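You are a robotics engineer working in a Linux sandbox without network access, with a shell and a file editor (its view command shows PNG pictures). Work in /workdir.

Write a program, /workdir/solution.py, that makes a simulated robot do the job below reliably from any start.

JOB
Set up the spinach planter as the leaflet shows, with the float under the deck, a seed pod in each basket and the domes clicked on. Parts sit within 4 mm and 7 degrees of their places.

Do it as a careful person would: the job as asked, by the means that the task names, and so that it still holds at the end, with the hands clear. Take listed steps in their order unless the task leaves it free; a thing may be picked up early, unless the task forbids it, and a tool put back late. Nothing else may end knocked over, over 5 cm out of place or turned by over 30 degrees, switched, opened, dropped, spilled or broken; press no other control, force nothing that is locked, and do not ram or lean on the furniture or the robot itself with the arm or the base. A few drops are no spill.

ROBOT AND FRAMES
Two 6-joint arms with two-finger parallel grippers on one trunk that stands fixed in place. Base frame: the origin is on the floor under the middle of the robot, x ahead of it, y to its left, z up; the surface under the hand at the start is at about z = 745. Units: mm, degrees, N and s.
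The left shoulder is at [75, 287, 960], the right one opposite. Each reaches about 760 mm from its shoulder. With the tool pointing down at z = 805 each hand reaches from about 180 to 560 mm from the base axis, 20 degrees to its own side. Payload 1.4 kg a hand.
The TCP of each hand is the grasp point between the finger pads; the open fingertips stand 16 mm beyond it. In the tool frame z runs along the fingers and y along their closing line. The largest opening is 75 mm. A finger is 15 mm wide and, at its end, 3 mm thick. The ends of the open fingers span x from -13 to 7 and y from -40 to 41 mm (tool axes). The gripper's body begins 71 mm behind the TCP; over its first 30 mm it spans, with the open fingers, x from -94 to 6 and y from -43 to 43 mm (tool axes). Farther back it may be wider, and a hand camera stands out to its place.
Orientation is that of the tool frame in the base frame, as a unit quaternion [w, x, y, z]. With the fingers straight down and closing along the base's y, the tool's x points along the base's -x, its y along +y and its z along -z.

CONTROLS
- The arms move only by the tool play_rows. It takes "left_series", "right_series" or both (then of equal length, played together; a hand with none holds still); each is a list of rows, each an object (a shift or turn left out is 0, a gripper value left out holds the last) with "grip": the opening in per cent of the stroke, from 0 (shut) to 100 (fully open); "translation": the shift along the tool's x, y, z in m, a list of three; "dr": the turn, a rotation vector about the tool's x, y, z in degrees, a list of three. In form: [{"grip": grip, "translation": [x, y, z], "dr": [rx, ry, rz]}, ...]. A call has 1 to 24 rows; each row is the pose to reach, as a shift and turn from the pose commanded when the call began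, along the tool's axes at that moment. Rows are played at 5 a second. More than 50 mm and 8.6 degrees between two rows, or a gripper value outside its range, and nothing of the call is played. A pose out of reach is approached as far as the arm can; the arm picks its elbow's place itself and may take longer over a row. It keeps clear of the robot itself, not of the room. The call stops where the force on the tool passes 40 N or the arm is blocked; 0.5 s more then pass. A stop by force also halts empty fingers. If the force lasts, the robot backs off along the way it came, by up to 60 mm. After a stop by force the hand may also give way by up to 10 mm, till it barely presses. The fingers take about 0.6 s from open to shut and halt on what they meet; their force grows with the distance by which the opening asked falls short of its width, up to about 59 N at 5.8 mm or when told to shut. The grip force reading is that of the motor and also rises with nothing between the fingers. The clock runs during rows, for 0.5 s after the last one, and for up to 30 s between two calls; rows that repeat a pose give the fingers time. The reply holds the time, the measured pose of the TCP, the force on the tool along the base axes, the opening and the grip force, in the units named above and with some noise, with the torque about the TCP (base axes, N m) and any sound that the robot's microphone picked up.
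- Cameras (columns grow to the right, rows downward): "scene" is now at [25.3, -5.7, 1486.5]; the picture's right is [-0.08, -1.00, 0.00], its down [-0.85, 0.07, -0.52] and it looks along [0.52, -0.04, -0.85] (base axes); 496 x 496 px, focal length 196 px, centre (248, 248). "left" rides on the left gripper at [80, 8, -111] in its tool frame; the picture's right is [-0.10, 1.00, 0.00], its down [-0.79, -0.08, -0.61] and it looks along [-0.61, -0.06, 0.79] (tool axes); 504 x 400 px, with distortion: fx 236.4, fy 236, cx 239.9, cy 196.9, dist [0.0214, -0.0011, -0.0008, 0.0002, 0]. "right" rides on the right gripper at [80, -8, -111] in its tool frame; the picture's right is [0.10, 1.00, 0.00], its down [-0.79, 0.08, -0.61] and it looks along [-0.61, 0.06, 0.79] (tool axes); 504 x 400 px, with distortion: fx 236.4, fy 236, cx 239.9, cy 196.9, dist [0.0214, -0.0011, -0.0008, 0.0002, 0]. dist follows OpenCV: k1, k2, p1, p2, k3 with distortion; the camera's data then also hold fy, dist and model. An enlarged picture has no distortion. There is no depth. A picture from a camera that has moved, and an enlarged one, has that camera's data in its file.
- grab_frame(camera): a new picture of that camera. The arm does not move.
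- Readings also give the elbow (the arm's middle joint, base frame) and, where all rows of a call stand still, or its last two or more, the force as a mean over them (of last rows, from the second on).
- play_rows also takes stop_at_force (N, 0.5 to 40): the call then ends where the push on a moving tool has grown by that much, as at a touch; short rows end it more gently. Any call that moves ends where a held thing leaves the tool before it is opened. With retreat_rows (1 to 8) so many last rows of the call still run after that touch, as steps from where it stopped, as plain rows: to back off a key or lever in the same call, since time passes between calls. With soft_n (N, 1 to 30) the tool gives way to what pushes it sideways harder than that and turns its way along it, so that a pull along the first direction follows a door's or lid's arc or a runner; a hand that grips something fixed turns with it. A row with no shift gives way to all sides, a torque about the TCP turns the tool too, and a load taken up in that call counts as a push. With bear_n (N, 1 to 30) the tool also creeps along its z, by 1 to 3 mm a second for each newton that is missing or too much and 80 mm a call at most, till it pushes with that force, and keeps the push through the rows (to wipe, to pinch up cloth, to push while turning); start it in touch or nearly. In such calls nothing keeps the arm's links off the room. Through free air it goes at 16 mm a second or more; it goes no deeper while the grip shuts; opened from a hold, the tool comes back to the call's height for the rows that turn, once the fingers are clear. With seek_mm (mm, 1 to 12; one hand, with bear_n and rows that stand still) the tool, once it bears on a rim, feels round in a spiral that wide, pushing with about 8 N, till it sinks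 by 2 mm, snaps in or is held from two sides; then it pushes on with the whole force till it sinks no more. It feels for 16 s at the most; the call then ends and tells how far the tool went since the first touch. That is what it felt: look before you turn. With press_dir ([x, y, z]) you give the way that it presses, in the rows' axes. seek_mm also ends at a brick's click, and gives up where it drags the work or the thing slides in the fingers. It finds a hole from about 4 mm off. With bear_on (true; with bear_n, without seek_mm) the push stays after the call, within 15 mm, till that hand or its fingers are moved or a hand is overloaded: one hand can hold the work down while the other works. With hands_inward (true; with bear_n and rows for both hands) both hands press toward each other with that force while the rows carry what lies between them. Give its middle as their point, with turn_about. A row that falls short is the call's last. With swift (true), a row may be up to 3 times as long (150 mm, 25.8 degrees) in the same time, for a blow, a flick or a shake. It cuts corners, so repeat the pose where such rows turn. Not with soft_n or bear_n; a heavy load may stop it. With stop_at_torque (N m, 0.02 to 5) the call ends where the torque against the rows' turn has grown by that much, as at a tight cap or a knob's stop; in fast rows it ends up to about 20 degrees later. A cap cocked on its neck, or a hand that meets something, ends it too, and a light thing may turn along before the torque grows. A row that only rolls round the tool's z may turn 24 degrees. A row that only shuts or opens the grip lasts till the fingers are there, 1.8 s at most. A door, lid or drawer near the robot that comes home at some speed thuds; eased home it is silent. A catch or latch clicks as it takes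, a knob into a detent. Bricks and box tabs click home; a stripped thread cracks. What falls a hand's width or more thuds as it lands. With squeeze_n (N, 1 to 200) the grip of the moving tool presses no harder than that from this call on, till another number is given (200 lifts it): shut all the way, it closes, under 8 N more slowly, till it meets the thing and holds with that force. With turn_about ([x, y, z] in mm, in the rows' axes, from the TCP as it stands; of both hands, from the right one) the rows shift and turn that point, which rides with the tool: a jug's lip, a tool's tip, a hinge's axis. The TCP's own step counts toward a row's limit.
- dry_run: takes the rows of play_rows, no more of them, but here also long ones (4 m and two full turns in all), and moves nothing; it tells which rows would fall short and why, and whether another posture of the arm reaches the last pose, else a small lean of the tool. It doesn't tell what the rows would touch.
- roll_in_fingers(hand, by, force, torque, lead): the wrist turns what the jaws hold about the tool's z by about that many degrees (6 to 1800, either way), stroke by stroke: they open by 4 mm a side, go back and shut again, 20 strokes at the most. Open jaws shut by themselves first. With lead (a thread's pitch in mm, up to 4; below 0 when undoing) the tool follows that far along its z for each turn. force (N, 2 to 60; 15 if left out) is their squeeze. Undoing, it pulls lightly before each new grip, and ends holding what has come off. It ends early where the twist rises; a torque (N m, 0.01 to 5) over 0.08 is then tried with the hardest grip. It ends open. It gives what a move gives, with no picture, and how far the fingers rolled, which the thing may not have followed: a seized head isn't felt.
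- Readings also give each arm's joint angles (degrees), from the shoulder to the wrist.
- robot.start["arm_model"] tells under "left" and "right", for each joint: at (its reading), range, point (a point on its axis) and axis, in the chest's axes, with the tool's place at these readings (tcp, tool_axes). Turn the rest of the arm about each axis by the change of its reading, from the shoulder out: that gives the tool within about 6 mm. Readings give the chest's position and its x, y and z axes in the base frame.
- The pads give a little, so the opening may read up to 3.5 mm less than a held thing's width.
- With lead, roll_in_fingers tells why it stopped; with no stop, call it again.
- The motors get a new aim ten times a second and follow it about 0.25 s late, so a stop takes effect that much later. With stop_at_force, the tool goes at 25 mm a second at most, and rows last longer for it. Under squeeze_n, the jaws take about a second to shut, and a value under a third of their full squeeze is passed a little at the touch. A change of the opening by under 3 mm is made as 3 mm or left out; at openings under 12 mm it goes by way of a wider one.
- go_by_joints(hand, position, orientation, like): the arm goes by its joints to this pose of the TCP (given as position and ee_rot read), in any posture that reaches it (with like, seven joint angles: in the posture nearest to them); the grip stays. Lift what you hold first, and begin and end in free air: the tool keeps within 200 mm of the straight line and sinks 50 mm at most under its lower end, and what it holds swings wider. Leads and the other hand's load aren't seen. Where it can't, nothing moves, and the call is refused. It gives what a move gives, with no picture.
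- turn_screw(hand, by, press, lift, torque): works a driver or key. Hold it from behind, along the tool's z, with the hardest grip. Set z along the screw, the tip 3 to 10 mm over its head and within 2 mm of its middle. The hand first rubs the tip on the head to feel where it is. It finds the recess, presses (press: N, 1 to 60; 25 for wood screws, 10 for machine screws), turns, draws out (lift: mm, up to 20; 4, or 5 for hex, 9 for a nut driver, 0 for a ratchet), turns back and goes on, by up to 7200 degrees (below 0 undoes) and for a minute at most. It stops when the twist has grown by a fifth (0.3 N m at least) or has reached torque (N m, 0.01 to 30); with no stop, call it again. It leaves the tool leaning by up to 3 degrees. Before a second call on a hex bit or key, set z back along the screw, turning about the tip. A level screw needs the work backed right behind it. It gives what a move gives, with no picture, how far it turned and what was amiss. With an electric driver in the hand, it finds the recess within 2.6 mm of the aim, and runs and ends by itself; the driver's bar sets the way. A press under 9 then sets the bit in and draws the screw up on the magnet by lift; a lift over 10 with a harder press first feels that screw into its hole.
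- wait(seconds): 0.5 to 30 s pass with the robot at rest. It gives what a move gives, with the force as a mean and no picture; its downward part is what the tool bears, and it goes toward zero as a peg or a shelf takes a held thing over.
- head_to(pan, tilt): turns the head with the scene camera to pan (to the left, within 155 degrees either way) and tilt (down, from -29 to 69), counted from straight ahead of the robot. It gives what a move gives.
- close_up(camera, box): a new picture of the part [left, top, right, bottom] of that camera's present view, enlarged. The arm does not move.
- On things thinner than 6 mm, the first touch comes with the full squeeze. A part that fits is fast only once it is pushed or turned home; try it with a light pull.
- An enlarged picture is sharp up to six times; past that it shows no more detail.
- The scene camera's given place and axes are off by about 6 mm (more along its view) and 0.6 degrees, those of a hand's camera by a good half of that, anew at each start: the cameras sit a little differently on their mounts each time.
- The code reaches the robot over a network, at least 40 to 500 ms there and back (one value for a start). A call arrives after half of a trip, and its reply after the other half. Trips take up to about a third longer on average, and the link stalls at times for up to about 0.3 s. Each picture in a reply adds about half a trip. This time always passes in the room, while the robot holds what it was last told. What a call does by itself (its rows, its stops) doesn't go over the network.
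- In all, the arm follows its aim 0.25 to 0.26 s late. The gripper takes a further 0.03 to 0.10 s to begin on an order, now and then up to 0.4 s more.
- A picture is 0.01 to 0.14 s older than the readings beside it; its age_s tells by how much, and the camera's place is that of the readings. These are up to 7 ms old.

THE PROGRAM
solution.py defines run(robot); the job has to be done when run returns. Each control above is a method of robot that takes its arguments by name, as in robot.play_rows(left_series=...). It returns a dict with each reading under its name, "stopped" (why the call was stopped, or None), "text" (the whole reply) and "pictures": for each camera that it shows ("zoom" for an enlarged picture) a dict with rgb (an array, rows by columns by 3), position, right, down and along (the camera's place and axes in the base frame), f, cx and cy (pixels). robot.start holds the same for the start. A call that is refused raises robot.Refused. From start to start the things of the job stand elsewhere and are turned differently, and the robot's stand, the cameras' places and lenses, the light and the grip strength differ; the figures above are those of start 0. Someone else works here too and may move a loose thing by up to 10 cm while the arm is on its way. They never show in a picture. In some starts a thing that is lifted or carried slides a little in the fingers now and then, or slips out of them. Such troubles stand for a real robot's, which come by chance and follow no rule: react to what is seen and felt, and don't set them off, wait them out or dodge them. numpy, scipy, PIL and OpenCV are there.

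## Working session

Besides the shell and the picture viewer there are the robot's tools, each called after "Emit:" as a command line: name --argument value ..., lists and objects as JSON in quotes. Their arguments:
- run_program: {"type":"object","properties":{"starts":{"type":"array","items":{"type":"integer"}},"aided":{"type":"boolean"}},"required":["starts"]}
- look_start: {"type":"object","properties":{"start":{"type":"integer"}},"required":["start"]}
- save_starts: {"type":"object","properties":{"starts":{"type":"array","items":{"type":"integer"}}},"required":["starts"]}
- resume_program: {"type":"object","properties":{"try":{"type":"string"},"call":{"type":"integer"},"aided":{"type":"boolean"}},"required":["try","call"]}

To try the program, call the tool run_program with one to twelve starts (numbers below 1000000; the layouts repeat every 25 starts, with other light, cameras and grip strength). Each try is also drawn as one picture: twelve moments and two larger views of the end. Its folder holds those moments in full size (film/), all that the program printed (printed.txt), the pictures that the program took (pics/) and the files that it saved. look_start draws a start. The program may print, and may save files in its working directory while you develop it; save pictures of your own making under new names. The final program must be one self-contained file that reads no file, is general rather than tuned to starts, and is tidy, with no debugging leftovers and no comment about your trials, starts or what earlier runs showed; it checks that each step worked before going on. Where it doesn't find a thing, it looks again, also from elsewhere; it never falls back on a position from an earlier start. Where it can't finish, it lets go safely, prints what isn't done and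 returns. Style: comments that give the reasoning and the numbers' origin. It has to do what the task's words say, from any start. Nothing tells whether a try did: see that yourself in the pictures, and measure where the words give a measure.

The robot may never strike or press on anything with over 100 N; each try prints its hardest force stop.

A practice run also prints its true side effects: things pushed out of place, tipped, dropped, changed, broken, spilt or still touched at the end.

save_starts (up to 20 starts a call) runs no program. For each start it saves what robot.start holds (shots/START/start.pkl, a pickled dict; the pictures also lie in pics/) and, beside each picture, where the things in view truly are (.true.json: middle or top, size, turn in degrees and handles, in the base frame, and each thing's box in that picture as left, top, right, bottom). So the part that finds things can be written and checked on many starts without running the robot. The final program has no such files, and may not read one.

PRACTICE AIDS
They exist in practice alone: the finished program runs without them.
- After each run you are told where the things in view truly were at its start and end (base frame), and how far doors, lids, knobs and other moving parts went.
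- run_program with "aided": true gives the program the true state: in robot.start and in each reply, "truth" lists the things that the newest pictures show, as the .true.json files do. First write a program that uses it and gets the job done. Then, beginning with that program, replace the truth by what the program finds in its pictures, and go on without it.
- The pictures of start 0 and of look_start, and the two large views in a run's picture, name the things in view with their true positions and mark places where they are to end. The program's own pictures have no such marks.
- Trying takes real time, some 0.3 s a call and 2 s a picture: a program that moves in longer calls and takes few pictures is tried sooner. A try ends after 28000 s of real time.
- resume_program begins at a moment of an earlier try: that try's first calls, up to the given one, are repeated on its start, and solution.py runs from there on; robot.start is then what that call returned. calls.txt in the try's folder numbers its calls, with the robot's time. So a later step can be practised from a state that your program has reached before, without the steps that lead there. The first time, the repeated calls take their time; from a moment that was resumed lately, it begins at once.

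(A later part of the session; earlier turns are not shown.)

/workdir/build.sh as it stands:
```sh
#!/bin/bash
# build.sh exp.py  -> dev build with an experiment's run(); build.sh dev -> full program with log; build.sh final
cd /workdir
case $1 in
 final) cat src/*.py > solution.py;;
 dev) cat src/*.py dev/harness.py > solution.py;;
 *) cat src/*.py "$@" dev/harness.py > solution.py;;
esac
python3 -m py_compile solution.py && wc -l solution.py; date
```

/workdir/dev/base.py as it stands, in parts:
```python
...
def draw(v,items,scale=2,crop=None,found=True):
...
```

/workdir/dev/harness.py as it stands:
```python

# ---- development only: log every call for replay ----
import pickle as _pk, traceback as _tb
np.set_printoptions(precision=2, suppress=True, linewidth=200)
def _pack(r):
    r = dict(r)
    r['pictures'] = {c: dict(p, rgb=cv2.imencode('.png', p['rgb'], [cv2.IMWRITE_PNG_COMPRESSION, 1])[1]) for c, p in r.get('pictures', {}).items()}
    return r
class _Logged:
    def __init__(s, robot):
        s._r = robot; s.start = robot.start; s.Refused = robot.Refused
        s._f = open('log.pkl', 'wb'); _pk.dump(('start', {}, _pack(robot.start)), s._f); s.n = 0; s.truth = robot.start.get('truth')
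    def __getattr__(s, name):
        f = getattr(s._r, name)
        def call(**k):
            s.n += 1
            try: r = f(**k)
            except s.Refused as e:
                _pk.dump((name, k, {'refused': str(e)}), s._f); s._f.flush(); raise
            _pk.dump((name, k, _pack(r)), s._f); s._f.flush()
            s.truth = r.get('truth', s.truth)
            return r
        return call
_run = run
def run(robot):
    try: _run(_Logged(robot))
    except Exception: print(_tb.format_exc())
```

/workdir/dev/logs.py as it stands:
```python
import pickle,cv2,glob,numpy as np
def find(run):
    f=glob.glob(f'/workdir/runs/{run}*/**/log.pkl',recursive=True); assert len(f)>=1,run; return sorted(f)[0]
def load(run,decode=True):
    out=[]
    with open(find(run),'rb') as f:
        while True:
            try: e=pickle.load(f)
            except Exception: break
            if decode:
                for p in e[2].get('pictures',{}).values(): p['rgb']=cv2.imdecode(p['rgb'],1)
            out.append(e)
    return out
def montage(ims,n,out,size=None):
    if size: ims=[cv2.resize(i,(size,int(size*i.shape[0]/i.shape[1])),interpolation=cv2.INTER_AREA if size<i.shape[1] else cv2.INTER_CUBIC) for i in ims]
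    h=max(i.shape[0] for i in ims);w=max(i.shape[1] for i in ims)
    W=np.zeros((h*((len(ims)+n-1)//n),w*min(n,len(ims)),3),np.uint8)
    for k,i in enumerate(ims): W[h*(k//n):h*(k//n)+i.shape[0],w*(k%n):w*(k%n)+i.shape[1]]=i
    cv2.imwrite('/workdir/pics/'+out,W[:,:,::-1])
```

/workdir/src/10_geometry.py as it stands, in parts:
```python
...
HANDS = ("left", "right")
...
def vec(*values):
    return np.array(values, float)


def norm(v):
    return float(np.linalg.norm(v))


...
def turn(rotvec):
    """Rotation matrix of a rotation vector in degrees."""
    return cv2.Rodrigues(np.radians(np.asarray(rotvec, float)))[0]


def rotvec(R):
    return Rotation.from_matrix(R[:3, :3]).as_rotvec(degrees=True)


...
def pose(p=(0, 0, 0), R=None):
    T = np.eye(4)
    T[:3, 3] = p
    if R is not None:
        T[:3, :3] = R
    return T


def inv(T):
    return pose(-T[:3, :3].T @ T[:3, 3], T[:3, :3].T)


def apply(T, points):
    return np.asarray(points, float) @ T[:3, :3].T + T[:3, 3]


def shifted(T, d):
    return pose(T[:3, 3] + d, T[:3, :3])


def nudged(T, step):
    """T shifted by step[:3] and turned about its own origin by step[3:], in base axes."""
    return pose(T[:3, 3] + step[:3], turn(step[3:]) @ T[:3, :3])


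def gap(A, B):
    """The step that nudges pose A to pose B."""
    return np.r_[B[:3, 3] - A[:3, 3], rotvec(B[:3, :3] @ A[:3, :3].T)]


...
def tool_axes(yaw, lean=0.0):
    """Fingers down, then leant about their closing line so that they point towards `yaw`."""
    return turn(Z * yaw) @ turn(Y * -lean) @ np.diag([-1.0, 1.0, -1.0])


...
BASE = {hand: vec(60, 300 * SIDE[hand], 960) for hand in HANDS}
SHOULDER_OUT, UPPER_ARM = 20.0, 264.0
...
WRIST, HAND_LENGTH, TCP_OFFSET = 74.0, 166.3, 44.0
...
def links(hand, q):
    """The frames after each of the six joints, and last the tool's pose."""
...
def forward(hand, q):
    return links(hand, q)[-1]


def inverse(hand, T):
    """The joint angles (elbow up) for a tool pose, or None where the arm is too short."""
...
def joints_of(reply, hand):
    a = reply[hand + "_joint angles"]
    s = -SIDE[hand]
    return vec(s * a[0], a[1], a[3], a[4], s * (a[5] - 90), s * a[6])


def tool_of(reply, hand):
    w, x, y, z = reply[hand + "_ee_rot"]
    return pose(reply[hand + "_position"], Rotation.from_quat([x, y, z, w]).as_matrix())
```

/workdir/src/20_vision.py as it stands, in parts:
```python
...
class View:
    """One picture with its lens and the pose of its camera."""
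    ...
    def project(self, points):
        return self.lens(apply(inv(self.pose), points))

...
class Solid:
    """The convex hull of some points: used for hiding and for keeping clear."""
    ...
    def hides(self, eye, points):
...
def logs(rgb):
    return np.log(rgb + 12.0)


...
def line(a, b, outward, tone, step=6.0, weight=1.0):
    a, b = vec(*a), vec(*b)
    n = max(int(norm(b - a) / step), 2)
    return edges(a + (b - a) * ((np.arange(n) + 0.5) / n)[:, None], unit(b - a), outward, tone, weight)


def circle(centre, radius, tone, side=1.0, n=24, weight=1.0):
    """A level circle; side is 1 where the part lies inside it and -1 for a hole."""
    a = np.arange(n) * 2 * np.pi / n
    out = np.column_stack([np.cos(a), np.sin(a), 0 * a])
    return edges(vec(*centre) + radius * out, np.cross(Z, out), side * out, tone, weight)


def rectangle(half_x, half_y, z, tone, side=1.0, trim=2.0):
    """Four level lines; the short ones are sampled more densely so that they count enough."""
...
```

View /workdir/pics/a.png

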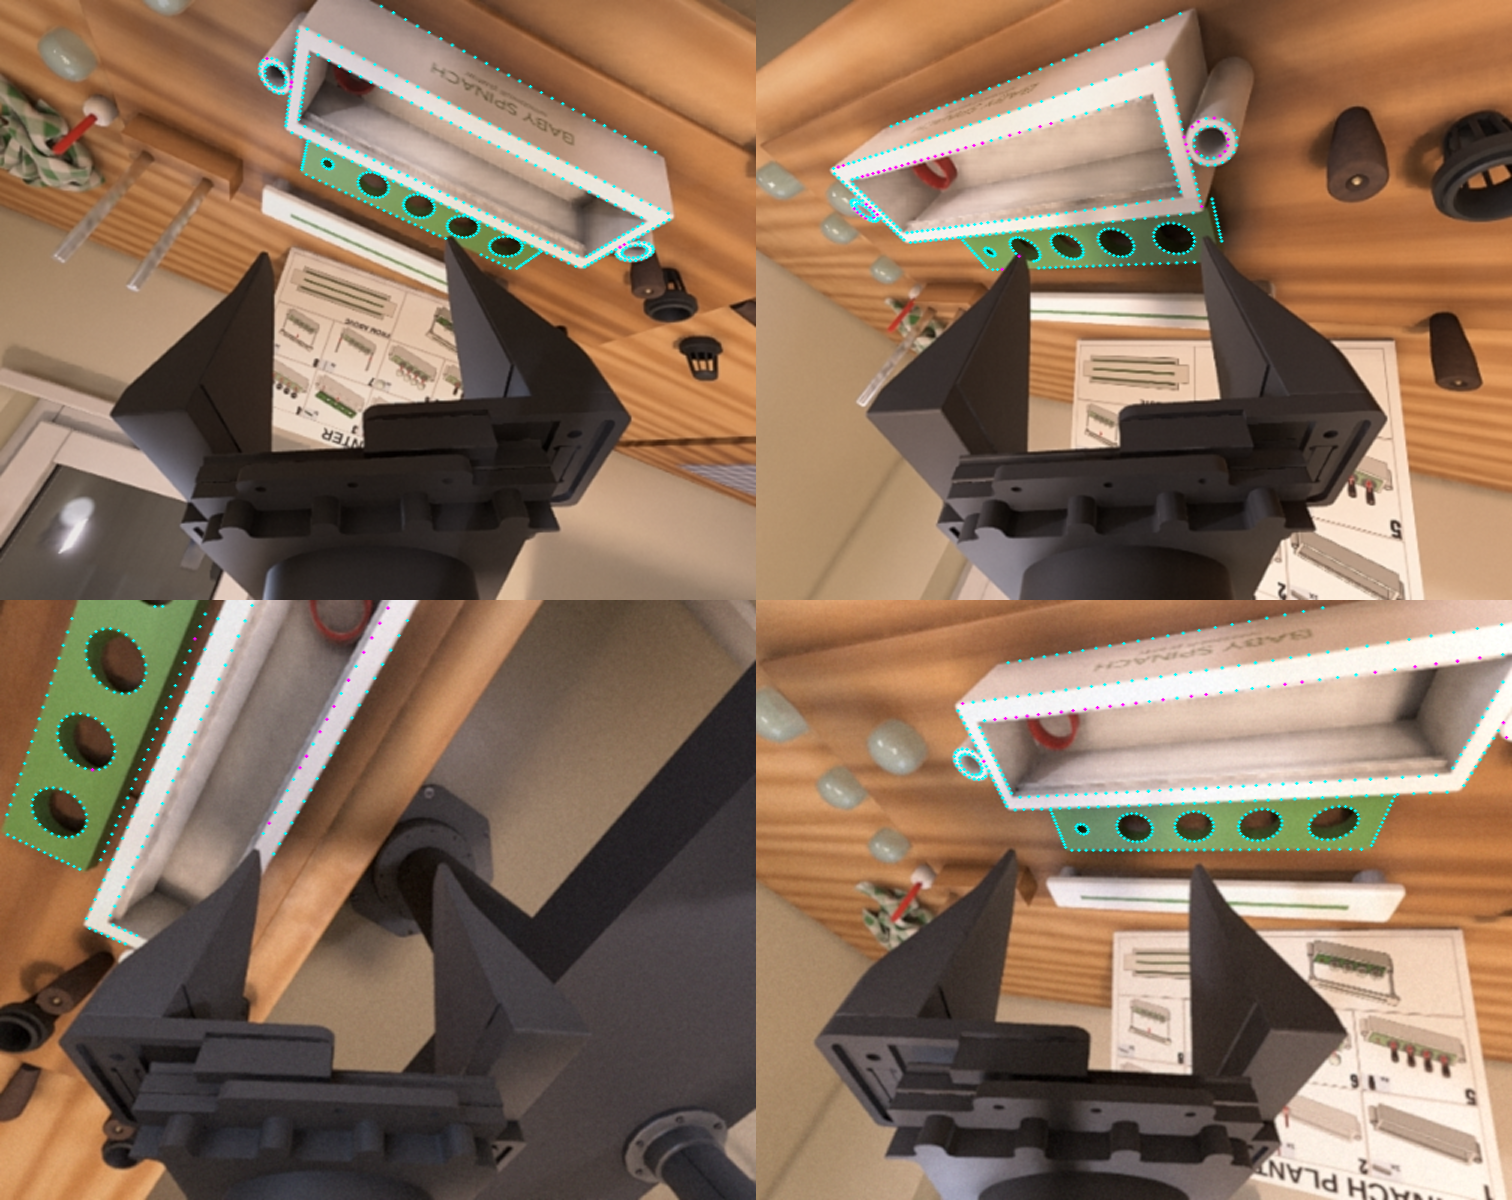

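```bash
cd /workdir; cat > dev/calib1.py <<'E'
exec(open('/workdir/dev/calib0.py').read().split("if __name__")[0])
from scipy.optimize import least_squares
def grav(h,q):
    F=links(h,q); axes=[F[0][:3,2],F[1][:3,1],F[2][:3,1],F[3][:3,1],F[4][:3,0],F[5][:3,2]]
    masses=[(1,(0,0,132),1.47),(2,(-50,0,125),1.0),(3,(0,0,40),0.47),(4,(0,0,20),0.4),(5,(5,0,70),0.7)]
    t=np.zeros(6)
    for j in range(6):
        for k,c,m in masses:
            if k>=j: t[j]+=axes[j]@np.cross(apply(F[k],vec(*c))-F[j][:3,3],vec(0,0,-9.81*m))/1000
    return t
def model(h,q,dq,p):
    g=grav(h,q)
    qq=q+p['off']+p['flex']*g+p['play']*np.sign(dq)+p['gplay']*np.tanh(g/0.05)+p['scale']*(q-vec(0,30,75,60,0,0))/57
    T=forward(h,qq)
    B=pose(BASE[h]); T=nudged(B,p['base'])@inv(B)@T
    return T@nudged(np.eye(4),p['tool'])
SIG=dict(off=3,flex=1,play=1,gplay=1,scale=1,base=5,tool=8)
for run in ('006_start1','006_start5'):
  o=pickle.load(open(f'/workdir/dev/{run}.pkl','rb'))
  for h in HANDS:
    D=[d for d in o if d['h']==h]
    for a,b in zip([D[0]]+D,D): b['dq']=b['q']-a['q']
    D=[d for d in D if d['f'].support>0.85]
    for use in (['off','tool'],['off','tool','base'],['off','tool','flex'],['off','tool','play'],['off','tool','flex','play'],['off','tool','flex','play','gplay'],['off','tool','flex','play','scale','base']):
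        def unpack(x):
            p={k:np.zeros(6) for k in SIG}
            for i,k in enumerate(use): p[k]=x[6*i:6*i+6]
            return p
        def res(x,raw=False):
            p=unpack(x); R=[]
            for d in D:
                cam=model(h,d['q'],d['dq'],p)@inv(d['tool'])@d['v'].given
                e=gap(d['f'].pose,d['v'].given@inv(cam)@d['T0'])
                if raw: R.append(gap(cam@inv(d['v'].given)@d['tool'],d['cam']@inv(d['v'].given)@d['tool'])); continue
                R.append(np.linalg.cholesky(np.linalg.inv(np.linalg.inv(d['f'].seen)+np.diag([.3,.3,.3,.1,.1,.1])**2)).T@e)
            if raw: return np.array(R)
            return np.concatenate(R+[p[k]/SIG[k] for k in use])
        s=least_squares(res,np.zeros(6*len(use)))
        print(run,h,len(D),'+'.join(use),'cost',round(s.cost),'rms',res(s.x,True).std(0))
        if use==['off','tool','flex','play']: print('      ',unpack(s.x)['off'],unpack(s.x)['tool'],'\n      ',unpack(s.x)['flex'],unpack(s.x)['play'])
E
time python3 dev/calib1.py
```

```text
006_start1 left 22 off+tool cost 509 rms [1.2  1.91 1.28 0.28 0.26 0.19]
006_start1 left 22 off+tool+base cost 150 rms [0.88 1.17 0.86 0.28 0.22 0.2 ]
006_start1 left 22 off+tool+flex cost 313 rms [0.97 1.72 1.24 0.27 0.18 0.19]
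006_start1 left 22 off+tool+play cost 310 rms [0.74 1.7  1.25 0.27 0.22 0.18]
006_start1 left 22 off+tool+flex+play cost 220 rms [0.66 1.54 1.17 0.25 0.15 0.16]
       [ 0.62  1.17 -1.15  1.33  0.96  1.39] [-0.92  7.89  3.09  0.06 -0.3   3.81] 
       [ 0.   -0.02  0.01  0.47 -0.53  0.36] [-0.17 -0.   -0.03 -0.06 -0.02 -0.06]
006_start1 left 22 off+tool+flex+play+gplay cost 191 rms [0.68 1.54 1.16 0.29 0.17 0.17]
006_start1 left 22 off+tool+flex+play+scale+base cost 33 rms [0.44 0.67 0.85 0.2  0.11 0.13]
006_start1 right 21 off+tool cost 271 rms [0.84 1.17 1.36 0.18 0.13 0.17]
006_start1 right 21 off+tool+base cost 102 rms [0.77 0.86 0.54 0.16 0.14 0.15]
006_start1 right 21 off+tool+flex cost 166 rms [0.69 1.18 0.8  0.2  0.1  0.14]
006_start1 right 21 off+tool+play cost 205 rms [0.61 1.04 1.22 0.21 0.13 0.09]
006_start1 right 21 off+tool+flex+play cost 105 rms [0.44 1.07 0.67 0.2  0.08 0.09]
       [ 0.13 -1.12  1.4  -1.62 -0.56  0.15] [ 2.31  0.98 -1.78  0.16  0.12  0.32] 
       [ 0.    0.09 -0.13  0.27  0.43  0.58] [-0.11 -0.05 -0.02 -0.04  0.01 -0.04]
006_start1 right 21 off+tool+flex+play+gplay cost 96 rms [0.43 1.07 0.7  0.21 0.08 0.1 ]
006_start1 right 21 off+tool+flex+play+scale+base cost 28 rms [0.44 0.63 0.4  0.13 0.07 0.09]
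006_start5 left 20 off+tool cost 515 rms [1.26 2.21 1.41 0.31 0.27 0.17]
006_start5 left 20 off+tool+base cost 151 rms [0.88 1.28 0.6  0.16 0.24 0.17]
006_start5 left 20 off+tool+flex cost 314 rms [1.08 2.08 1.04 0.41 0.22 0.2 ]
006_start5 left 20 off+tool+play cost 307 rms [1.13 1.82 1.17 0.32 0.26 0.16]
006_start5 left 20 off+tool+flex+play cost 194 rms [1.05 1.66 1.05 0.37 0.25 0.15]
       [ 1.16  2.86 -3.61  3.04  0.34 -0.02] [-0.64  0.89 -7.88  0.16 -0.26 -0.84] 
       [ 0.   -0.05  0.23  0.62 -0.73 -0.39] [-0.17 -0.05 -0.01  0.06 -0.06 -0.09]
006_start5 left 20 off+tool+flex+play+gplay cost 189 rms [1.07 1.63 1.05 0.37 0.24 0.14]
006_start5 left 20 off+tool+flex+play+scale+base cost 40 rms [0.59 0.88 0.59 0.15 0.13 0.1 ]
006_start5 right 20 off+tool cost 740 rms [1.29 2.07 2.31 0.42 0.3  0.26]
006_start5 right 20 off+tool+base cost 156 rms [0.89 1.45 0.86 0.27 0.2  0.2 ]
006_start5 right 20 off+tool+flex cost 269 rms [1.44 1.83 0.88 0.37 0.29 0.21]
006_start5 right 20 off+tool+play cost 554 rms [1.16 2.03 2.05 0.45 0.29 0.19]
006_start5 right 20 off+tool+flex+play cost 219 rms [1.25 1.9  0.95 0.4  0.3  0.15]
       [ 0.58 -4.01  3.11 -3.52  0.27  0.72] [ 3.48  5.08 -3.89  0.22  0.11  1.26] 
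       [-0.    0.22 -0.09  0.2   2.19 -0.41] [-0.09 -0.02 -0.01  0.05  0.07 -0.05]
006_start5 right 20 off+tool+flex+play+gplay cost 211 rms [1.26 1.86 0.94 0.39 0.3  0.16]
006_start5 right 20 off+tool+flex+play+scale+base cost 41 rms [0.67 0.81 0.69 0.17 0.19 0.11]
real	1m5.584s
user	1m5.595s
sys	0m0.156s
```

```bash
cd /workdir; cat > dev/calib2.py <<'E'
exec(open('/workdir/dev/calib1.py').read().split("SIG=")[0])
from scipy.optimize import minimize
def model(h,q,dq,p):
    g=grav(h,q)
    qq=q+p['off']+p['flex']*g+p['play']*np.sign(dq)+p['gplay']*np.tanh(g/0.05)+p['scale']*(q-vec(0,30,75,60,0,0))/57
    F=[pose(BASE[h])@nudged(np.eye(4),p['base'])@pose(R=turn(Z*qq[0]))]
    for i,(offset, spin) in enumerate((((SHOULDER_OUT, 0, 0), Y * qq[1]), ((0, 0, UPPER_ARM), Y * qq[2]),((-60, 0, 245), Y * qq[3]), ((0, 0, WRIST), X * qq[4]),((0, 0, 0), Z * qq[5]), ((TCP_OFFSET, 0, HAND_LENGTH), Z * 0))):
        F.append(F[-1]@pose(vec(*offset)*(1+p['len'][i]/100),turn(X*p['twist'][i]*(i<3))@turn(spin)))
    return F[-1]@nudged(np.eye(4),p['tool'])
K=['off','tool','base','flex','play','gplay','scale','len','twist']
def un(x): return {k:x[6*i:6*i+6] for i,k in enumerate(K)}
sets=[]
from scipy.linalg import block_diag
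for run in sys.argv[1:]:
  o=pickle.load(open(f'/workdir/dev/{run}.pkl','rb'))
  for h in HANDS:
    D=[d for d in o if d['h']==h]
    for a,b in zip([D[0]]+D,D): b['dq']=b['q']-a['q']
    D=[d for d in D if d['f'].support>0.85]
    def res(x):
        p=un(x)
        return np.concatenate([gap(d['f'].pose,d['v'].given@inv(model(h,d['q'],d['dq'],p)@inv(d['tool'])@d['v'].given)@d['T0']) for d in D])
    C=block_diag(*[np.linalg.inv(d['f'].seen) for d in D]); x=np.zeros(6*len(K)); S0=np.array([2]*6+[4]*3+[1]*3+[2]*3+[1]*3+[.1]*(6*len(K)-18))
    for it in range(2):
        r=res(x);J=np.column_stack([(res(x+0.01*e)-r)/0.01 for e in np.eye(len(x))]); y=J@x-r
        x=S0**2*(J.T@np.linalg.solve(J*S0**2@J.T+C+np.diag(np.tile([.5,.5,.5,.1,.1,.1],len(D)))**2,y))
    sets.append((run,h,J,y,C,len(D)))
names=['off1','off234','off56','toolp','toolr','basep','baser','flex23','flex456','play1','play234','play56','gplay','scale','len','twist','np','nr','cs']
def sig(t):
    a=dict(zip(names,np.exp(t)))
    return a,np.array([a['off1']]+[a['off234']]*3+[a['off56']]*2+[a['toolp']]*3+[a['toolr']]*3+[a['basep']]*3+[a['baser']]*3+[a['flex23']]*3+[a['flex456']]*3+[a['play1']]+[a['play234']]*3+[a['play56']]*2+[a['gplay']]*6+[a['scale']]*6+[a['len']]*6+[a['twist']]*6)
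def nll(t,show=False):
    a,S=sig(t);tot=0
    for run,h,J,y,C,n in sets:
        M=J*S**2@J.T+C*a['cs']+np.diag(np.tile([a['np']]*3+[a['nr']]*3,n))**2
        w=np.linalg.solve(M,y); tot+=y@w+np.linalg.slogdet(M)[1]
        if show:
            print(run,h); p=un(S**2*(J.T@w))
            for k in K:
                if abs(p[k]).max()>0.03: print('    ',k,p[k])
    return tot
s=minimize(nll,np.log([1,2,1,4,.4,2,1,.1,.3,.1,.1,.1,.1,.2,.2,.2,.3,.1,1]),method='L-BFGS-B',bounds=[(-6,3)]*len(names))
print({k:round(float(v),3) for k,v in sig(s.x)[0].items()}); nll(s.x,True)
E
time python3 dev/calib2.py 006_start1 006_start5
```

```text
{'off1': 0.012, 'off234': 1.401, 'off56': 1.964, 'toolp': 2.889, 'toolr': 0.227, 'basep': 5.856, 'baser': 0.455, 'flex23': 0.03, 'flex456': 0.501, 'play1': 0.148, 'play234': 0.013, 'play56': 0.032, 'gplay': 0.09, 'scale': 0.015, 'len': 0.01, 'twist': 0.025, 'np': 0.353, 'nr': 0.021, 'cs': 0.355}
006_start1 left
     off [0.   0.41 0.54 0.73 1.19 4.76]
     tool [ 0.07  5.15  3.52  0.01 -0.42  0.04]
     base [ 6.06 -0.92  2.56  0.11 -0.78  0.24]
     flex [ 0.    0.03  0.01  0.3   0.64 -0.03]
     play [-0.16 -0.01  0.   -0.01 -0.04 -0.03]
     gplay [ 0.    0.    0.    0.1   0.09 -0.02]
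006_start1 right
     off [-0.    0.63 -0.03 -1.85 -0.82  0.3 ]
     tool [ 2.12  0.51 -0.41  0.11  0.15  0.  ]
     base [-5.9  -0.5   3.74 -0.23 -0.57 -0.28]
     flex [ 0.    0.03 -0.    0.17 -0.25  0.07]
     play [-0.13 -0.01 -0.   -0.01 -0.01 -0.01]
     gplay [ 0.    0.   -0.    0.05  0.1   0.04]
006_start5 left
     off [ 0.    0.66 -0.01  2.63  0.68 -1.69]
     tool [-0.4   1.24 -5.16  0.04 -0.34 -0.03]
     base [11.12  1.94  0.57  0.06 -0.65  0.3 ]
     flex [ 0.    0.03  0.01  0.39  0.63 -0.03]
     play [-0.16 -0.02  0.    0.   -0.04 -0.02]
     gplay [ 0.    0.   -0.    0.11  0.09 -0.02]
006_start5 right
     off [-0.    0.93 -0.37 -3.14  0.26  1.56]
     tool [ 3.55  3.68 -0.54  0.09  0.26  0.  ]
     base [-12.9   -0.22   4.32   0.1   -0.85  -0.02]
     flex [0.   0.03 0.   0.32 0.7  0.  ]
     play [-0.15 -0.   -0.    0.   -0.01 -0.03]
     gplay [ 0.    0.   -0.    0.08  0.1   0.  ]
real	0m9.315s
user	0m13.026s
sys	0m0.236s
```

```bash
cd /workdir; cat > dev/t.py <<'E'
exec(open('/workdir/dev/calib1.py').read().split("SIG=")[0])
for run in ('006_start1','006_start5'):
    L=load(run,False); cmd={h:tool_of(L[0][2],h) for h in HANDS}; rows={h:[] for h in HANDS}; lasth=None
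    for n,k,r in L[1:]:
        if n=='play_rows':
            h=list(k)[0].split('_')[0]; s=k[h+'_series']; q0=inverse(h,cmd[h])
            cmd[h]=cmd[h]@pose(np.array(s[-1]['translation'])*1000,turn(s[-1]['dr'])); q1=inverse(h,cmd[h]); e1=inverse(h,tool_of(r,h))-q1
        if n=='wait': rows[h].append(np.r_[q1-q0,e1,inverse(h,tool_of(r,h))-q1,grav(h,q1)])
    for h in HANDS:
        R=np.array(rows[h])
        print(run,h)
        for j in range(6):
            up=R[:,j]>3;dn=R[:,j]<-3
            print('  j',j+1,'after move up/dn',R[up,6+j].mean().round(2),R[up,6+j].std().round(2),R[dn,6+j].mean().round(2),R[dn,6+j].std().round(2),' after wait',R[up,12+j].mean().round(2),R[up,12+j].std().round(2),R[dn,12+j].mean().round(2),R[dn,12+j].std().round(2))
E
python3 dev/t.py
```

```text
006_start1 left
  j 1 after move up/dn -0.28 0.12 0.32 0.1  after wait -0.27 0.1 0.31 0.1
  j 2 after move up/dn -0.66 0.19 0.76 0.2  after wait -0.65 0.19 0.76 0.21
  j 3 after move up/dn -0.5 0.34 0.54 0.18  after wait -0.48 0.35 0.53 0.15
  j 4 after move up/dn -0.35 0.19 0.41 0.35  after wait -0.34 0.18 0.39 0.35
  j 5 after move up/dn -0.49 0.19 0.45 0.24  after wait -0.47 0.19 0.44 0.25
  j 6 after move up/dn -0.41 0.12 0.45 0.18  after wait -0.38 0.11 0.47 0.15
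006_start1 right
  j 1 after move up/dn -0.14 0.08 0.41 0.04  after wait -0.13 0.08 0.4 0.05
  j 2 after move up/dn -0.95 0.62 0.4 0.16  after wait -0.86 0.58 0.4 0.18
  j 3 after move up/dn -0.3 0.49 1.12 0.77  after wait -0.29 0.48 1.02 0.69
  j 4 after move up/dn -0.79 0.42 0.52 0.27  after wait -0.65 0.33 0.54 0.25
  j 5 after move up/dn -0.48 0.19 0.37 0.13  after wait -0.49 0.18 0.4 0.13
  j 6 after move up/dn -0.53 0.15 0.36 0.12  after wait -0.53 0.14 0.38 0.12
006_start5 left
  j 1 after move up/dn -0.4 0.11 0.2 0.07  after wait -0.37 0.1 0.2 0.06
  j 2 after move up/dn -0.86 0.2 0.83 0.15  after wait -0.82 0.25 0.78 0.16
  j 3 after move up/dn -0.4 0.26 0.71 0.28  after wait -0.31 0.28 0.65 0.33
  j 4 after move up/dn -0.49 0.18 0.35 0.24  after wait -0.41 0.22 0.28 0.22
  j 5 after move up/dn -0.65 0.14 0.45 0.19  after wait -0.62 0.11 0.48 0.18
  j 6 after move up/dn -0.34 0.16 0.46 0.15  after wait -0.35 0.16 0.47 0.14
006_start5 right
  j 1 after move up/dn -0.21 0.1 0.34 0.09  after wait -0.2 0.08 0.32 0.08
  j 2 after move up/dn -0.65 0.27 0.6 0.07  after wait -0.59 0.21 0.57 0.09
  j 3 after move up/dn -0.29 0.14 0.69 0.21  after wait -0.23 0.15 0.59 0.16
  j 4 after move up/dn -0.34 0.21 0.31 0.21  after wait -0.29 0.2 0.28 0.19
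  j 5 after move up/dn -0.45 0.15 0.4 0.13  after wait -0.46 0.14 0.38 0.12
  j 6 after move up/dn -0.39 0.15 0.39 0.2  after wait -0.36 0.18 0.38 0.2
```

```bash
cd /workdir
cat > src/30_shapes.py <<'E'


# ---------------------------------------------------------------------------
# The parts. Sizes were measured in enlarged pictures. Each part's frame has its origin in the
# middle of its underside and z up as it ends; the long parts run along y, the float's end at -y.
# ---------------------------------------------------------------------------
BENCH_Z, BOARD_Z = 745.0, 757.0  # the bench, and the 12 mm board on which the kit is laid out
TANK_HEIGHT, SOCKET_Y, FLOAT_Y = 70.0, 164.5, -115.0
HOLES_Y = (107.0, 51.0, -5.0, -61.0)
DECK_THICKNESS = 16.0


def facing(rows, eye):
    """Which edge samples have their outward side turned to the eye."""
    return ((eye - rows[:, :3]) * rows[:, 6:9]).sum(1) > 0


class Tank:
    name = "tank"
    solids = [box((-42, 42), (-152, 152), (0, 69.5)), box((-9, 9), (-174, 174), (0, 69.5))]

    def outline(self, eye):
        rows = [rectangle(42, 152, TANK_HEIGHT, WHITE), rectangle(30, 142, TANK_HEIGHT, WHITE, -1)]
        for s in (-1, 1):
            rim = circle((0, s * SOCKET_Y, TANK_HEIGHT), 12.5, WHITE, n=20)
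            rows += [rim[abs(rim[:, 1]) > 156], circle((0, s * SOCKET_Y, TANK_HEIGHT), 8.5, WHITE, -1, n=16)]
            if s * eye[0] > 52:
                rows.append(line((s * 42, -148, 0), (s * 42, 148, 0), -Z, WHITE, 10))
        return np.vstack(rows)


class Deck:
    name = "deck"
    solids = [box((-28.5, 28.5), (-141, 141), (0, 15.5))]

    def outline(self, eye):
        top = rectangle(28.5, 141, DECK_THICKNESS, GREEN)
        rows = [top[~facing(top, eye)]]
        for s in (-1, 1):
            if s * eye[0] > 28.5:
                rows.append(line((s * 28.5, -139, 0), (s * 28.5, 139, 0), -Z, GREEN, 8))
            if s * eye[1] > 141:
                rows.append(line((-26, s * 141, 0), (26, s * 141, 0), -Z, GREEN, 4))
        # A hole's far wall is green too, but darker: so brightness counts as well there.
        rows += [circle((0, y, DECK_THICKNESS), 17.5, GREEN / 2 + 0.6, -1) for y in HOLES_Y]
        return np.vstack(rows + [circle((0, FLOAT_Y, DECK_THICKNESS), 6.5, GREEN / 2 + 0.6, -1, n=12)])


class Group:
    """Shapes that are fixed to each other, each with its pose in the group's frame."""

    def __init__(self, members):
        self.members = members

    def outline(self, eye):
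        out = []
        for i, (shape, T) in enumerate(self.members):
            rows = shape.outline(apply(inv(T), eye)).copy()
            rows[:, :3] = apply(T, rows[:, :3])
            rows[:, 3:6], rows[:, 6:9] = rows[:, 3:6] @ T[:3, :3].T, rows[:, 6:9] @ T[:3, :3].T
            for other, U in self.members[:i] + self.members[i + 1:]:
                for solid in other.solids:
                    rows = rows[~solid.at(U).hides(eye, rows[:, :3])]
            out.append(rows)
        return np.vstack(out)


TANK, DECK = Tank(), Deck()


def hand_solids(opening):
    solids = [box((-94, 8), (-60, 60), (-200, -68))]
    for s in (-1, 1):
        solids.append(Solid([(x, s * (opening / 2 + y), 16) for x in (-13, 7) for y in (-1, 4)]
                            + [(x, s * (opening / 2 + y), -70) for x in (-80, 10) for y in (-1, 27)]))
    return solids
E
cat > src/40_arm.py <<'E'


# ---------------------------------------------------------------------------
# One arm: where its hand truly is, and how to bring it somewhere
# ---------------------------------------------------------------------------
FRICTION = vec(0.30, 0.65, 0.50, 0.38, 0.45, 0.42)  # degrees by which each joint stops short of its aim
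BACKLASH = 0.15  # degrees by which the arm trails the base motor; gravity takes up the other joints' play
# Rough link masses (frame, centre, kg); they only give the shape of the sag, whose size is fitted.
MASSES = ((1, (0, 0, 132), 1.47), (2, (-50, 0, 125), 1.0), (3, (0, 0, 40), 0.47), (4, (0, 0, 20), 0.4),
          (5, (5, 0, 70), 0.7))
# The errors that are fitted at each start, as (usual value, spread): six joint offsets, the base's
# shift and tilt, the camera's shift and tilt on its mount, and the give of joints 2 to 5 per N m.
ERRORS = np.array([(0, 0.5), (0.6, 0.6), (0, 0.6), (0, 3), (0, 2), (0, 3),
                   (0, 12), (0, 8), (3, 5), (0, 0.3), (-0.7, 0.3), (0, 0.3),
                   (0, 4), (0, 4), (0, 4), (0, 0.35), (0, 0.35), (0, 0.35),
                   (0.03, 0.015), (0.005, 0.015), (0.3, 0.15), (0.5, 0.3)])
UNMODELLED = np.diag(vec(0.4, 0.4, 0.4, 0.05, 0.05, 0.05) ** 2)  # what that model leaves, mm and degrees


class Trouble(Exception):
    """A step did not work; the message says what was seen or felt."""


def jacobian(hand, q):
    """Tool shift (mm) and turn (rad) per radian of each joint, and gravity's torque on each (N m)."""
    frames = links(hand, q)
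    axes = np.array([f[:3, k] for f, k in zip(frames, (2, 1, 1, 1, 0, 2))])
    origins = np.array([f[:3, 3] for f in frames[:6]])
    torque = np.zeros(6)
    for k, centre, mass in MASSES:
        arm = apply(frames[k], centre) - origins[:k + 1]
        torque[:k + 1] += 9.81e-3 * mass * (axes[:k + 1, 1] * arm[:, 0] - axes[:k + 1, 0] * arm[:, 1])
    return np.vstack([np.cross(axes, frames[6][:3, 3] - origins).T, axes.T]), torque


class Arm:
    def __init__(self, robot, hand):
        self.robot, self.hand = robot, hand
        self.mount = inv(tool_of(robot.start, hand)) @ View(robot.start["pictures"][hand]).given
        self.errors, self.covariance = ERRORS[:, 0].copy(), np.diag(ERRORS[:, 1] ** 2)
        self.sightings = []
        self.q = inverse(hand, tool_of(robot.start, hand))  # the motors' angles, as read
        self.aim = self.q.copy()                            # and as last commanded
        self.base_angle = self.q[0]                         # the arm's side of the base joint's play
        self.read(robot.start)

    # -- the true pose ------------------------------------------------------
    def model(self, q, errors=None, torque=None):
        e = self.errors if errors is None else errors
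        torque = jacobian(self.hand, q)[1] if torque is None else torque
        sag = np.r_[0, e[18:22], 0] * torque + vec(0, 0, 0, 0.09, 0.09, 0) * np.tanh(torque / 0.05)
        base = pose(BASE[self.hand])
        return nudged(base, e[6:12]) @ inv(base) @ forward(self.hand, q + e[:6] + sag)

    def camera(self, q, errors=None, torque=None):
        e = self.errors if errors is None else errors
        return self.model(q, e, torque) @ nudged(self.mount, e[12:18])

    @property
    def angles(self):
        return np.r_[self.base_angle, self.q[1:]]

    @property
    def tool(self):
        return self.model(self.angles)

    def solve(self, T):
        """The joint angles that truly bring the tool to T, or None."""
        asked, q = T, None
        for _ in range(3):
            q = inverse(self.hand, asked)
            if q is None:
                return None
            asked = T @ inv(self.model(q)) @ asked
        return inverse(self.hand, asked)

    def read(self, reply):
        self.reply, self.opening = reply, reply[self.hand + "_gripper_width"]
        self.moved_to(tool_of(reply, self.hand))

    def moved_to(self, T):
        q = inverse(self.hand, T)
        self.q = joints_of(self.reply, self.hand) if q is None else q
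        self.base_angle = float(np.clip(self.base_angle, self.q[0] - BACKLASH, self.q[0] + BACKLASH))

    # -- the hand camera and the calibration --------------------------------
    def look(self, points=None, margin=25):
        """A picture from the hand camera; enlarged round the given base-frame points, if any."""
        whole = View(self.robot.start["pictures"][self.hand])
        whole.pose = self.camera(self.angles)
        view = take(self.robot, self.hand, whole, points, margin)
        self.moved_to(view.given @ inv(self.mount))
        view.pose, view.angles = self.camera(self.angles), self.angles
        view.blockers = [s.at(self.tool) for s in hand_solids(self.opening)]
        return view

    def learn(self, view, fit, truth):
        """Refit the arm's errors, given that a thing that stands at `truth` appeared at fit.pose."""
        weight = fit.seen @ np.linalg.inv(np.eye(6) + UNMODELLED @ fit.seen)
        self.sightings.append((view.angles, view.pose, fit.pose, truth, weight))
        for _ in range(2):
            H = np.diag(ERRORS[:, 1] ** -2.0)
            g = H @ (ERRORS[:, 0] - self.errors)
            for q, assumed, seen, true, weight in self.sightings:
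                J, expected = self.sensitivity(q, assumed, true)
                miss = gap(expected, seen)
                weight = weight / (1 + miss @ weight @ miss / 400 * (len(self.sightings) > 4))
                H, g = H + J.T @ weight @ J, g + J.T @ weight @ miss
            self.covariance = np.linalg.inv(H)
            self.errors = self.errors + self.covariance @ g

    def sensitivity(self, q, assumed, true):
        """How a thing's apparent pose changes with each error, and that apparent pose."""
        torque = jacobian(self.hand, q)[1]
        appears = [assumed @ inv(self.camera(q, self.errors + d, torque)) @ true
                   for d in np.vstack([np.zeros(len(ERRORS)), 0.01 * np.eye(len(ERRORS))])]
        return np.column_stack([gap(appears[0], T) for T in appears[1:]]) / 0.01, appears[0]

    def doubt(self, q, T):
        """The covariance of the apparent pose of a thing at T, seen from joint angles q."""
        J = self.sensitivity(q, self.camera(q), T)[0]
        return J @ self.covariance @ J.T + UNMODELLED

    # -- moving -------------------------------------------------------------
    def play(self, aims, grip=None, **options):
        """Play joint aims as rows, five a second. Returns why it was stopped, or None."""
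        for first in range(0, len(aims), 24):
            start, rows, motor = inv(forward(self.hand, self.aim)), [], self.q[0]
            for q in aims[first:first + 24]:
                D = start @ forward(self.hand, q)
                rows.append({"translation": (D[:3, 3] / 1000).tolist(), "dr": rotvec(D).tolist()})
                if grip is not None:
                    rows[-1]["grip"] = float(np.clip(grip / 0.75, 0, 100))
                motor = np.clip(motor, q[0] - FRICTION[0], q[0] + FRICTION[0])
                self.base_angle = np.clip(self.base_angle, motor - BACKLASH, motor + BACKLASH)
            reply = self.robot.play_rows(**{self.hand + "_series": rows}, **options)
            self.aim = np.array(aims[first:first + 24][-1])
            self.read(reply)
            if reply["stopped"]:
                self.aim = self.q.copy()
                return reply["stopped"]
        return None

    def paced(self, corners, speed):
        """Rows along straight lines in joint space, easing in and out; speed in mm a row."""
        corners = np.array(corners)
        fine = np.vstack([np.linspace(a, b, 2 + int(abs(b - a).max() / 4)) for a, b in zip(corners, corners[1:])])
        tools = [forward(self.hand, q) for q in fine]
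        steps = [gap(a, b) for a, b in zip(tools, tools[1:])]
        # A row may turn by 8.6 degrees and shift by 50 mm, so a degree counts as 6 mm.
        length = np.r_[0, np.cumsum([max(norm(s[:3]), 6 * norm(s[3:]), 3 * abs(b - a).max())
                                     for s, a, b in zip(steps, fine, fine[1:])])]
        n = int(length[-1] / speed) + 2
        rate = np.minimum(1.0, np.minimum(np.arange(n) + 1, n - np.arange(n)) / 2)
        at = np.cumsum(rate) / rate.sum() * length[-1]
        return list(np.column_stack([np.interp(at, length, fine[:, j]) for j in range(6)]))

    def lead(self, goal):
        """The aim at which friction and play let the joints come to rest at `goal`."""
        way = np.sign(goal - self.angles)
        motors = goal + np.r_[way[0] * BACKLASH, np.zeros(5)]
        return motors + FRICTION * np.sign(motors - self.q)


def take(robot, camera, whole, points, margin):
    """A camera's whole picture, or an enlarged one of the part that shows these points."""
    if points is None:
        return View(robot.grab_frame(camera=camera)["pictures"][camera])
    pixels = np.clip(whole.project(points), 0, whole.size)
    low, high = pixels.min(0) - margin, pixels.max(0) + margin
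    size = whole.size * np.clip(((high - low) / whole.size).max(), 1 / 6, 0.98)  # sharp up to six times
    low = np.clip((low + high - size) / 2, 0, whole.size - size)
    reply = robot.close_up(camera=camera, box=[int(v) for v in np.r_[low, low + size]])
    return View(reply["pictures"]["zoom"])
E
cat > dev/exp_fine.py <<'E'
def run(robot):
    a=Arm(robot,'right'); rng=np.random.default_rng(0)
    T0=pose((380,-60,900),tool_axes(20,20))
    a.play(a.paced([a.aim,inverse('right',shifted(T0,Z*100)),inverse('right',T0)],45))
    def err(goal): 
        g=gap(forward('right',a.q),forward('right',goal)); return g
    for trial in range(7):
        goal=inverse('right',nudged(T0,np.r_[rng.normal(0,[20,4,2,1][trial%4],3),rng.normal(0,[3,1,.3,.2][trial%4],3)]))
        way=np.sign(goal-a.q); u=goal+FRICTION*way
        a.play(a.paced([a.aim,u],10)); out=[norm(err(goal)[:3])]; print('  e',goal-a.q)
        for it in range(4):
            e=goal-a.q; u=a.aim.copy()
            for j in range(6):
                if abs(e[j])>0.07:
                    if np.sign(e[j])==way[j]: u[j]+=e[j]
                    else: way[j]=np.sign(e[j]); u[j]=goal[j]+0.8*FRICTION[j]*way[j]
            a.play([u]); out.append(norm(err(goal)[:3])); print('  e',goal-a.q) if trial<3 else None
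        print('LEAD',np.array(out),err(goal))
    for amp,per in ((1.6,2),(1.6,4),(2.5,2),(2.5,4)):
      for trial in range(3):
        goal=inverse('right',nudged(T0,np.r_[rng.normal(0,8,3),rng.normal(0,1,3)]))
        a.play(a.paced([a.aim,goal],20)); e0=norm(err(goal)[:3])
        n=20
        a.play([goal+FRICTION*(0.8+(amp-0.8)*(1-k/n))*(1 if (k//(per//2))%2 else -1) for k in range(n)]+[goal]); 
        print('DITHER',amp,per,round(e0,1),round(norm(err(goal)[:3]),1),goal-a.q)
E
./build.sh dev/exp_fine.py
```

```text
688 solution.py
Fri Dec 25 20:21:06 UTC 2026
```

Emit:
run_program --starts '[10]'

```text
start 10: the program ran to its end; ended at 115 s after 60 calls; force stops 0; side effects: none; picture: runs/007_start10/film.png
truly, at the start (base frame, mm): water float middle [499.0, -298.0, 804.0], turned 15.0 degrees; planter deck middle [466.0, 20.0, 775.0], turned -90.0 degrees; net basket middle [422.0, 281.0, 784.0], turned -169.0 degrees; spinach seed pod middle [614.0, 370.0, 788.0], turned -56.0 degrees; net basket middle [542.0, 431.0, 772.0], turned 109.0 degrees; spinach seed pod middle [578.0, 291.0, 788.0], turned -12.0 degrees; net basket middle [418.0, 364.0, 784.0], turned -5.0 degrees; spinach seed pod middle [636.0, 308.0, 776.0], turned 116.0 degrees; net basket middle [316.0, 335.0, 784.0], turned 138.0 degrees; spinach seed pod middle [487.0, 392.0, 788.0], turned 1.0 degrees; lamp post middle [566.0, -228.0, 857.0], turned -90.0 degrees; lamp post middle [566.0, -302.0, 857.0], turned -90.0 degrees; grow light bar middle [561.0, 20.0, 776.0], turned -90.0 degrees; grow dome middle [517.0, -385.0, 762.0], turned 38.0 degrees; grow dome middle [385.0, -387.0, 762.0], turned 177.0 degrees; grow dome middle [410.0, -260.0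, 774.0], turned 75.0 degrees
truly, at the end (base frame, mm): water float middle [499.0, -298.0, 804.0], turned 15.0 degrees; planter deck middle [466.0, 20.0, 775.0], turned -90.0 degrees; net basket middle [422.0, 281.0, 784.0], turned -169.0 degrees; spinach seed pod middle [614.0, 370.0, 788.0], turned -56.0 degrees; net basket middle [542.0, 431.0, 772.0], turned 109.0 degrees; spinach seed pod middle [578.0, 291.0, 788.0], turned -12.0 degrees; net basket middle [418.0, 364.0, 784.0], turned -5.0 degrees; spinach seed pod middle [636.0, 308.0, 776.0], turned 116.0 degrees; net basket middle [316.0, 335.0, 784.0], turned 138.0 degrees; spinach seed pod middle [487.0, 392.0, 788.0], turned 1.0 degrees; lamp post middle [566.0, -228.0, 857.0], turned -90.0 degrees; lamp post middle [566.0, -302.0, 857.0], turned -90.0 degrees; grow light bar middle [561.0, 20.0, 776.0], turned -90.0 degrees; grow dome middle [385.0, -387.0, 762.0], turned 177.0 degrees; grow dome middle [410.0, -260.0, 774.0], turned 75.0 degrees; planter tank middle [366.0, 20.0, 792.0], turned -90.0 degrees
  e [ 0.18 -0.3  -0.26  0.03  0.21  0.21]
  e [ 0.01  0.33 -0.27  0.    0.07 -0.14]
  e [ 0.05  0.08  0.07 -0.31 -0.11  0.29]
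  e [ 0.03  0.06 -0.31  0.38  0.51  0.29]
  e [-0.15  0.04 -0.26  0.32 -0.16 -0.37]
LEAD [3.73 1.37 1.45 1.38 1.17] [ 0.41 -0.74  0.81 -0.07  0.12  0.25]
  e [-0.05  0.13 -0.19 -0.21  0.08  0.1 ]
  e [-0.08 -0.25  0.2  -0.04 -0.09 -0.23]
  e [ 0.18 -0.17  0.15  0.08  0.25  0.33]
  e [-0.07 -0.21  0.2  -0.21  0.15 -0.03]
  e [-0.1   0.05 -0.09 -0.2  -0.13 -0.14]
LEAD [1.86 1.1  1.25 1.11 1.29] [ 1.22  0.39  0.19  0.19 -0.12  0.07]
  e [ 0.23 -0.18 -0.15  0.07  0.32 -0.04]
  e [-0.07 -0.05 -0.18 -0.14  0.05 -0.05]
  e [-0.03 -0.03  0.35 -0.18  0.   -0.32]
  e [ 0.01 -0.02  0.05  0.48  0.02  0.1 ]
  e [-0.01  0.06 -0.02 -0.15 -0.22 -0.17]
LEAD [2.14 2.16 1.85 2.34 0.82] [ 0.25  0.76 -0.19  0.18  0.02  0.22]
  e [-0.03  0.15 -0.22  0.04 -0.18 -0.04]
LEAD [0.9  0.54 2.24 1.67 0.72] [ 0.41 -0.36  0.47  0.08 -0.04 -0.2 ]
  e [ 0.23 -0.01  0.41 -0.17  0.29  0.31]
LEAD [2.48 1.   2.37 2.3  0.45] [ 0.37 -0.22  0.13  0.16 -0.23 -0.21]
  e [-0.04 -0.26 -0.03 -0.3   0.11  0.12]
LEAD [2.73 1.98 0.82 2.13 2.57] [-2.54  0.36  0.16 -0.11  0.34  0.01]
  e [-0.02 -0.   -0.12 -0.07  0.09  0.02]
LEAD [1.22 1.13 1.07 2.03 2.52] [ 1.59 -0.66 -1.83  0.07 -0.18 -0.21]
DITHER 1.6 2 3.0 1.8 [ 0.1   0.25 -0.15 -0.24  0.14 -0.01]
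DITHER 1.6 2 4.1 0.6 [ 0.03  0.04  0.01 -0.15  0.07 -0.03]
DITHER 1.6 2 3.7 0.8 [ 0.05  0.19 -0.12  0.08  0.09  0.32]
DITHER 1.6 4 1.0 0.9 [-0.1  -0.   -0.1  -0.02 -0.08  0.08]
DITHER 1.6 4 2.7 2.9 [ 0.09 -0.23  0.   -0.48  0.16 -0.11]
DITHER 1.6 4 3.0 0.6 [-0.06 -0.12  0.17 -0.23 -0.01 -0.2 ]
DITHER 2.5 2 4.8 3.0 [ 0.15  0.   -0.5   0.23  0.15  0.25]
DITHER 2.5 2 3.0 0.7 [ 0.12 -0.08  0.01  0.01  0.17  0.25]
DITHER 2.5 2 2.4 1.5 [-0.13  0.07  0.09 -0.37 -0.02  0.  ]
DITHER 2.5 4 3.2 1.4 [-0.    0.   -0.02 -0.31 -0.04 -0.06]
DITHER 2.5 4 6.6 0.7 [-0.14 -0.15  0.23 -0.25 -0.13 -0.17]
DITHER 2.5 4 3.6 2.5 [-0.05  0.23 -0.15 -0.45 -0.   -0.15]
```

```bash
cd /workdir; cat runs/007*/printed.txt
```

```text
  e [ 0.18 -0.3  -0.26  0.03  0.21  0.21]
  e [ 0.01  0.33 -0.27  0.    0.07 -0.14]
  e [ 0.05  0.08  0.07 -0.31 -0.11  0.29]
  e [ 0.03  0.06 -0.31  0.38  0.51  0.29]
  e [-0.15  0.04 -0.26  0.32 -0.16 -0.37]
LEAD [3.73 1.37 1.45 1.38 1.17] [ 0.41 -0.74  0.81 -0.07  0.12  0.25]
  e [-0.05  0.13 -0.19 -0.21  0.08  0.1 ]
  e [-0.08 -0.25  0.2  -0.04 -0.09 -0.23]
  e [ 0.18 -0.17  0.15  0.08  0.25  0.33]
  e [-0.07 -0.21  0.2  -0.21  0.15 -0.03]
  e [-0.1   0.05 -0.09 -0.2  -0.13 -0.14]
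LEAD [1.86 1.1  1.25 1.11 1.29] [ 1.22  0.39  0.19  0.19 -0.12  0.07]
  e [ 0.23 -0.18 -0.15  0.07  0.32 -0.04]
  e [-0.07 -0.05 -0.18 -0.14  0.05 -0.05]
  e [-0.03 -0.03  0.35 -0.18  0.   -0.32]
  e [ 0.01 -0.02  0.05  0.48  0.02  0.1 ]
  e [-0.01  0.06 -0.02 -0.15 -0.22 -0.17]
LEAD [2.14 2.16 1.85 2.34 0.82] [ 0.25  0.76 -0.19  0.18  0.02  0.22]
  e [-0.03  0.15 -0.22  0.04 -0.18 -0.04]
LEAD [0.9  0.54 2.24 1.67 0.72] [ 0.41 -0.36  0.47  0.08 -0.04 -0.2 ]
  e [ 0.23 -0.01  0.41 -0.17  0.29  0.31]
LEAD [2.48 1.   2.37 2.3  0.45] [ 0.37 -0.22  0.13  0.16 -0.23 -0.21]
  e [-0.04 -0.26 -0.03 -0.3   0.11  0.12]
LEAD [2.73 1.98 0.82 2.13 2.57] [-2.54  0.36  0.16 -0.11  0.34  0.01]
  e [-0.02 -0.   -0.12 -0.07  0.09  0.02]
LEAD [1.22 1.13 1.07 2.03 2.52] [ 1.59 -0.66 -1.83  0.07 -0.18 -0.21]
DITHER 1.6 2 3.0 1.8 [ 0.1   0.25 -0.15 -0.24  0.14 -0.01]
DITHER 1.6 2 4.1 0.6 [ 0.03  0.04  0.01 -0.15  0.07 -0.03]
DITHER 1.6 2 3.7 0.8 [ 0.05  0.19 -0.12  0.08  0.09  0.32]
DITHER 1.6 4 1.0 0.9 [-0.1  -0.   -0.1  -0.02 -0.08  0.08]
DITHER 1.6 4 2.7 2.9 [ 0.09 -0.23  0.   -0.48  0.16 -0.11]
DITHER 1.6 4 3.0 0.6 [-0.06 -0.12  0.17 -0.23 -0.01 -0.2 ]
DITHER 2.5 2 4.8 3.0 [ 0.15  0.   -0.5   0.23  0.15  0.25]
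DITHER 2.5 2 3.0 0.7 [ 0.12 -0.08  0.01  0.01  0.17  0.25]
DITHER 2.5 2 2.4 1.5 [-0.13  0.07  0.09 -0.37 -0.02  0.  ]
DITHER 2.5 4 3.2 1.4 [-0.    0.   -0.02 -0.31 -0.04 -0.06]
DITHER 2.5 4 6.6 0.7 [-0.14 -0.15  0.23 -0.25 -0.13 -0.17]
DITHER 2.5 4 3.6 2.5 [-0.05  0.23 -0.15 -0.45 -0.   -0.15]
```

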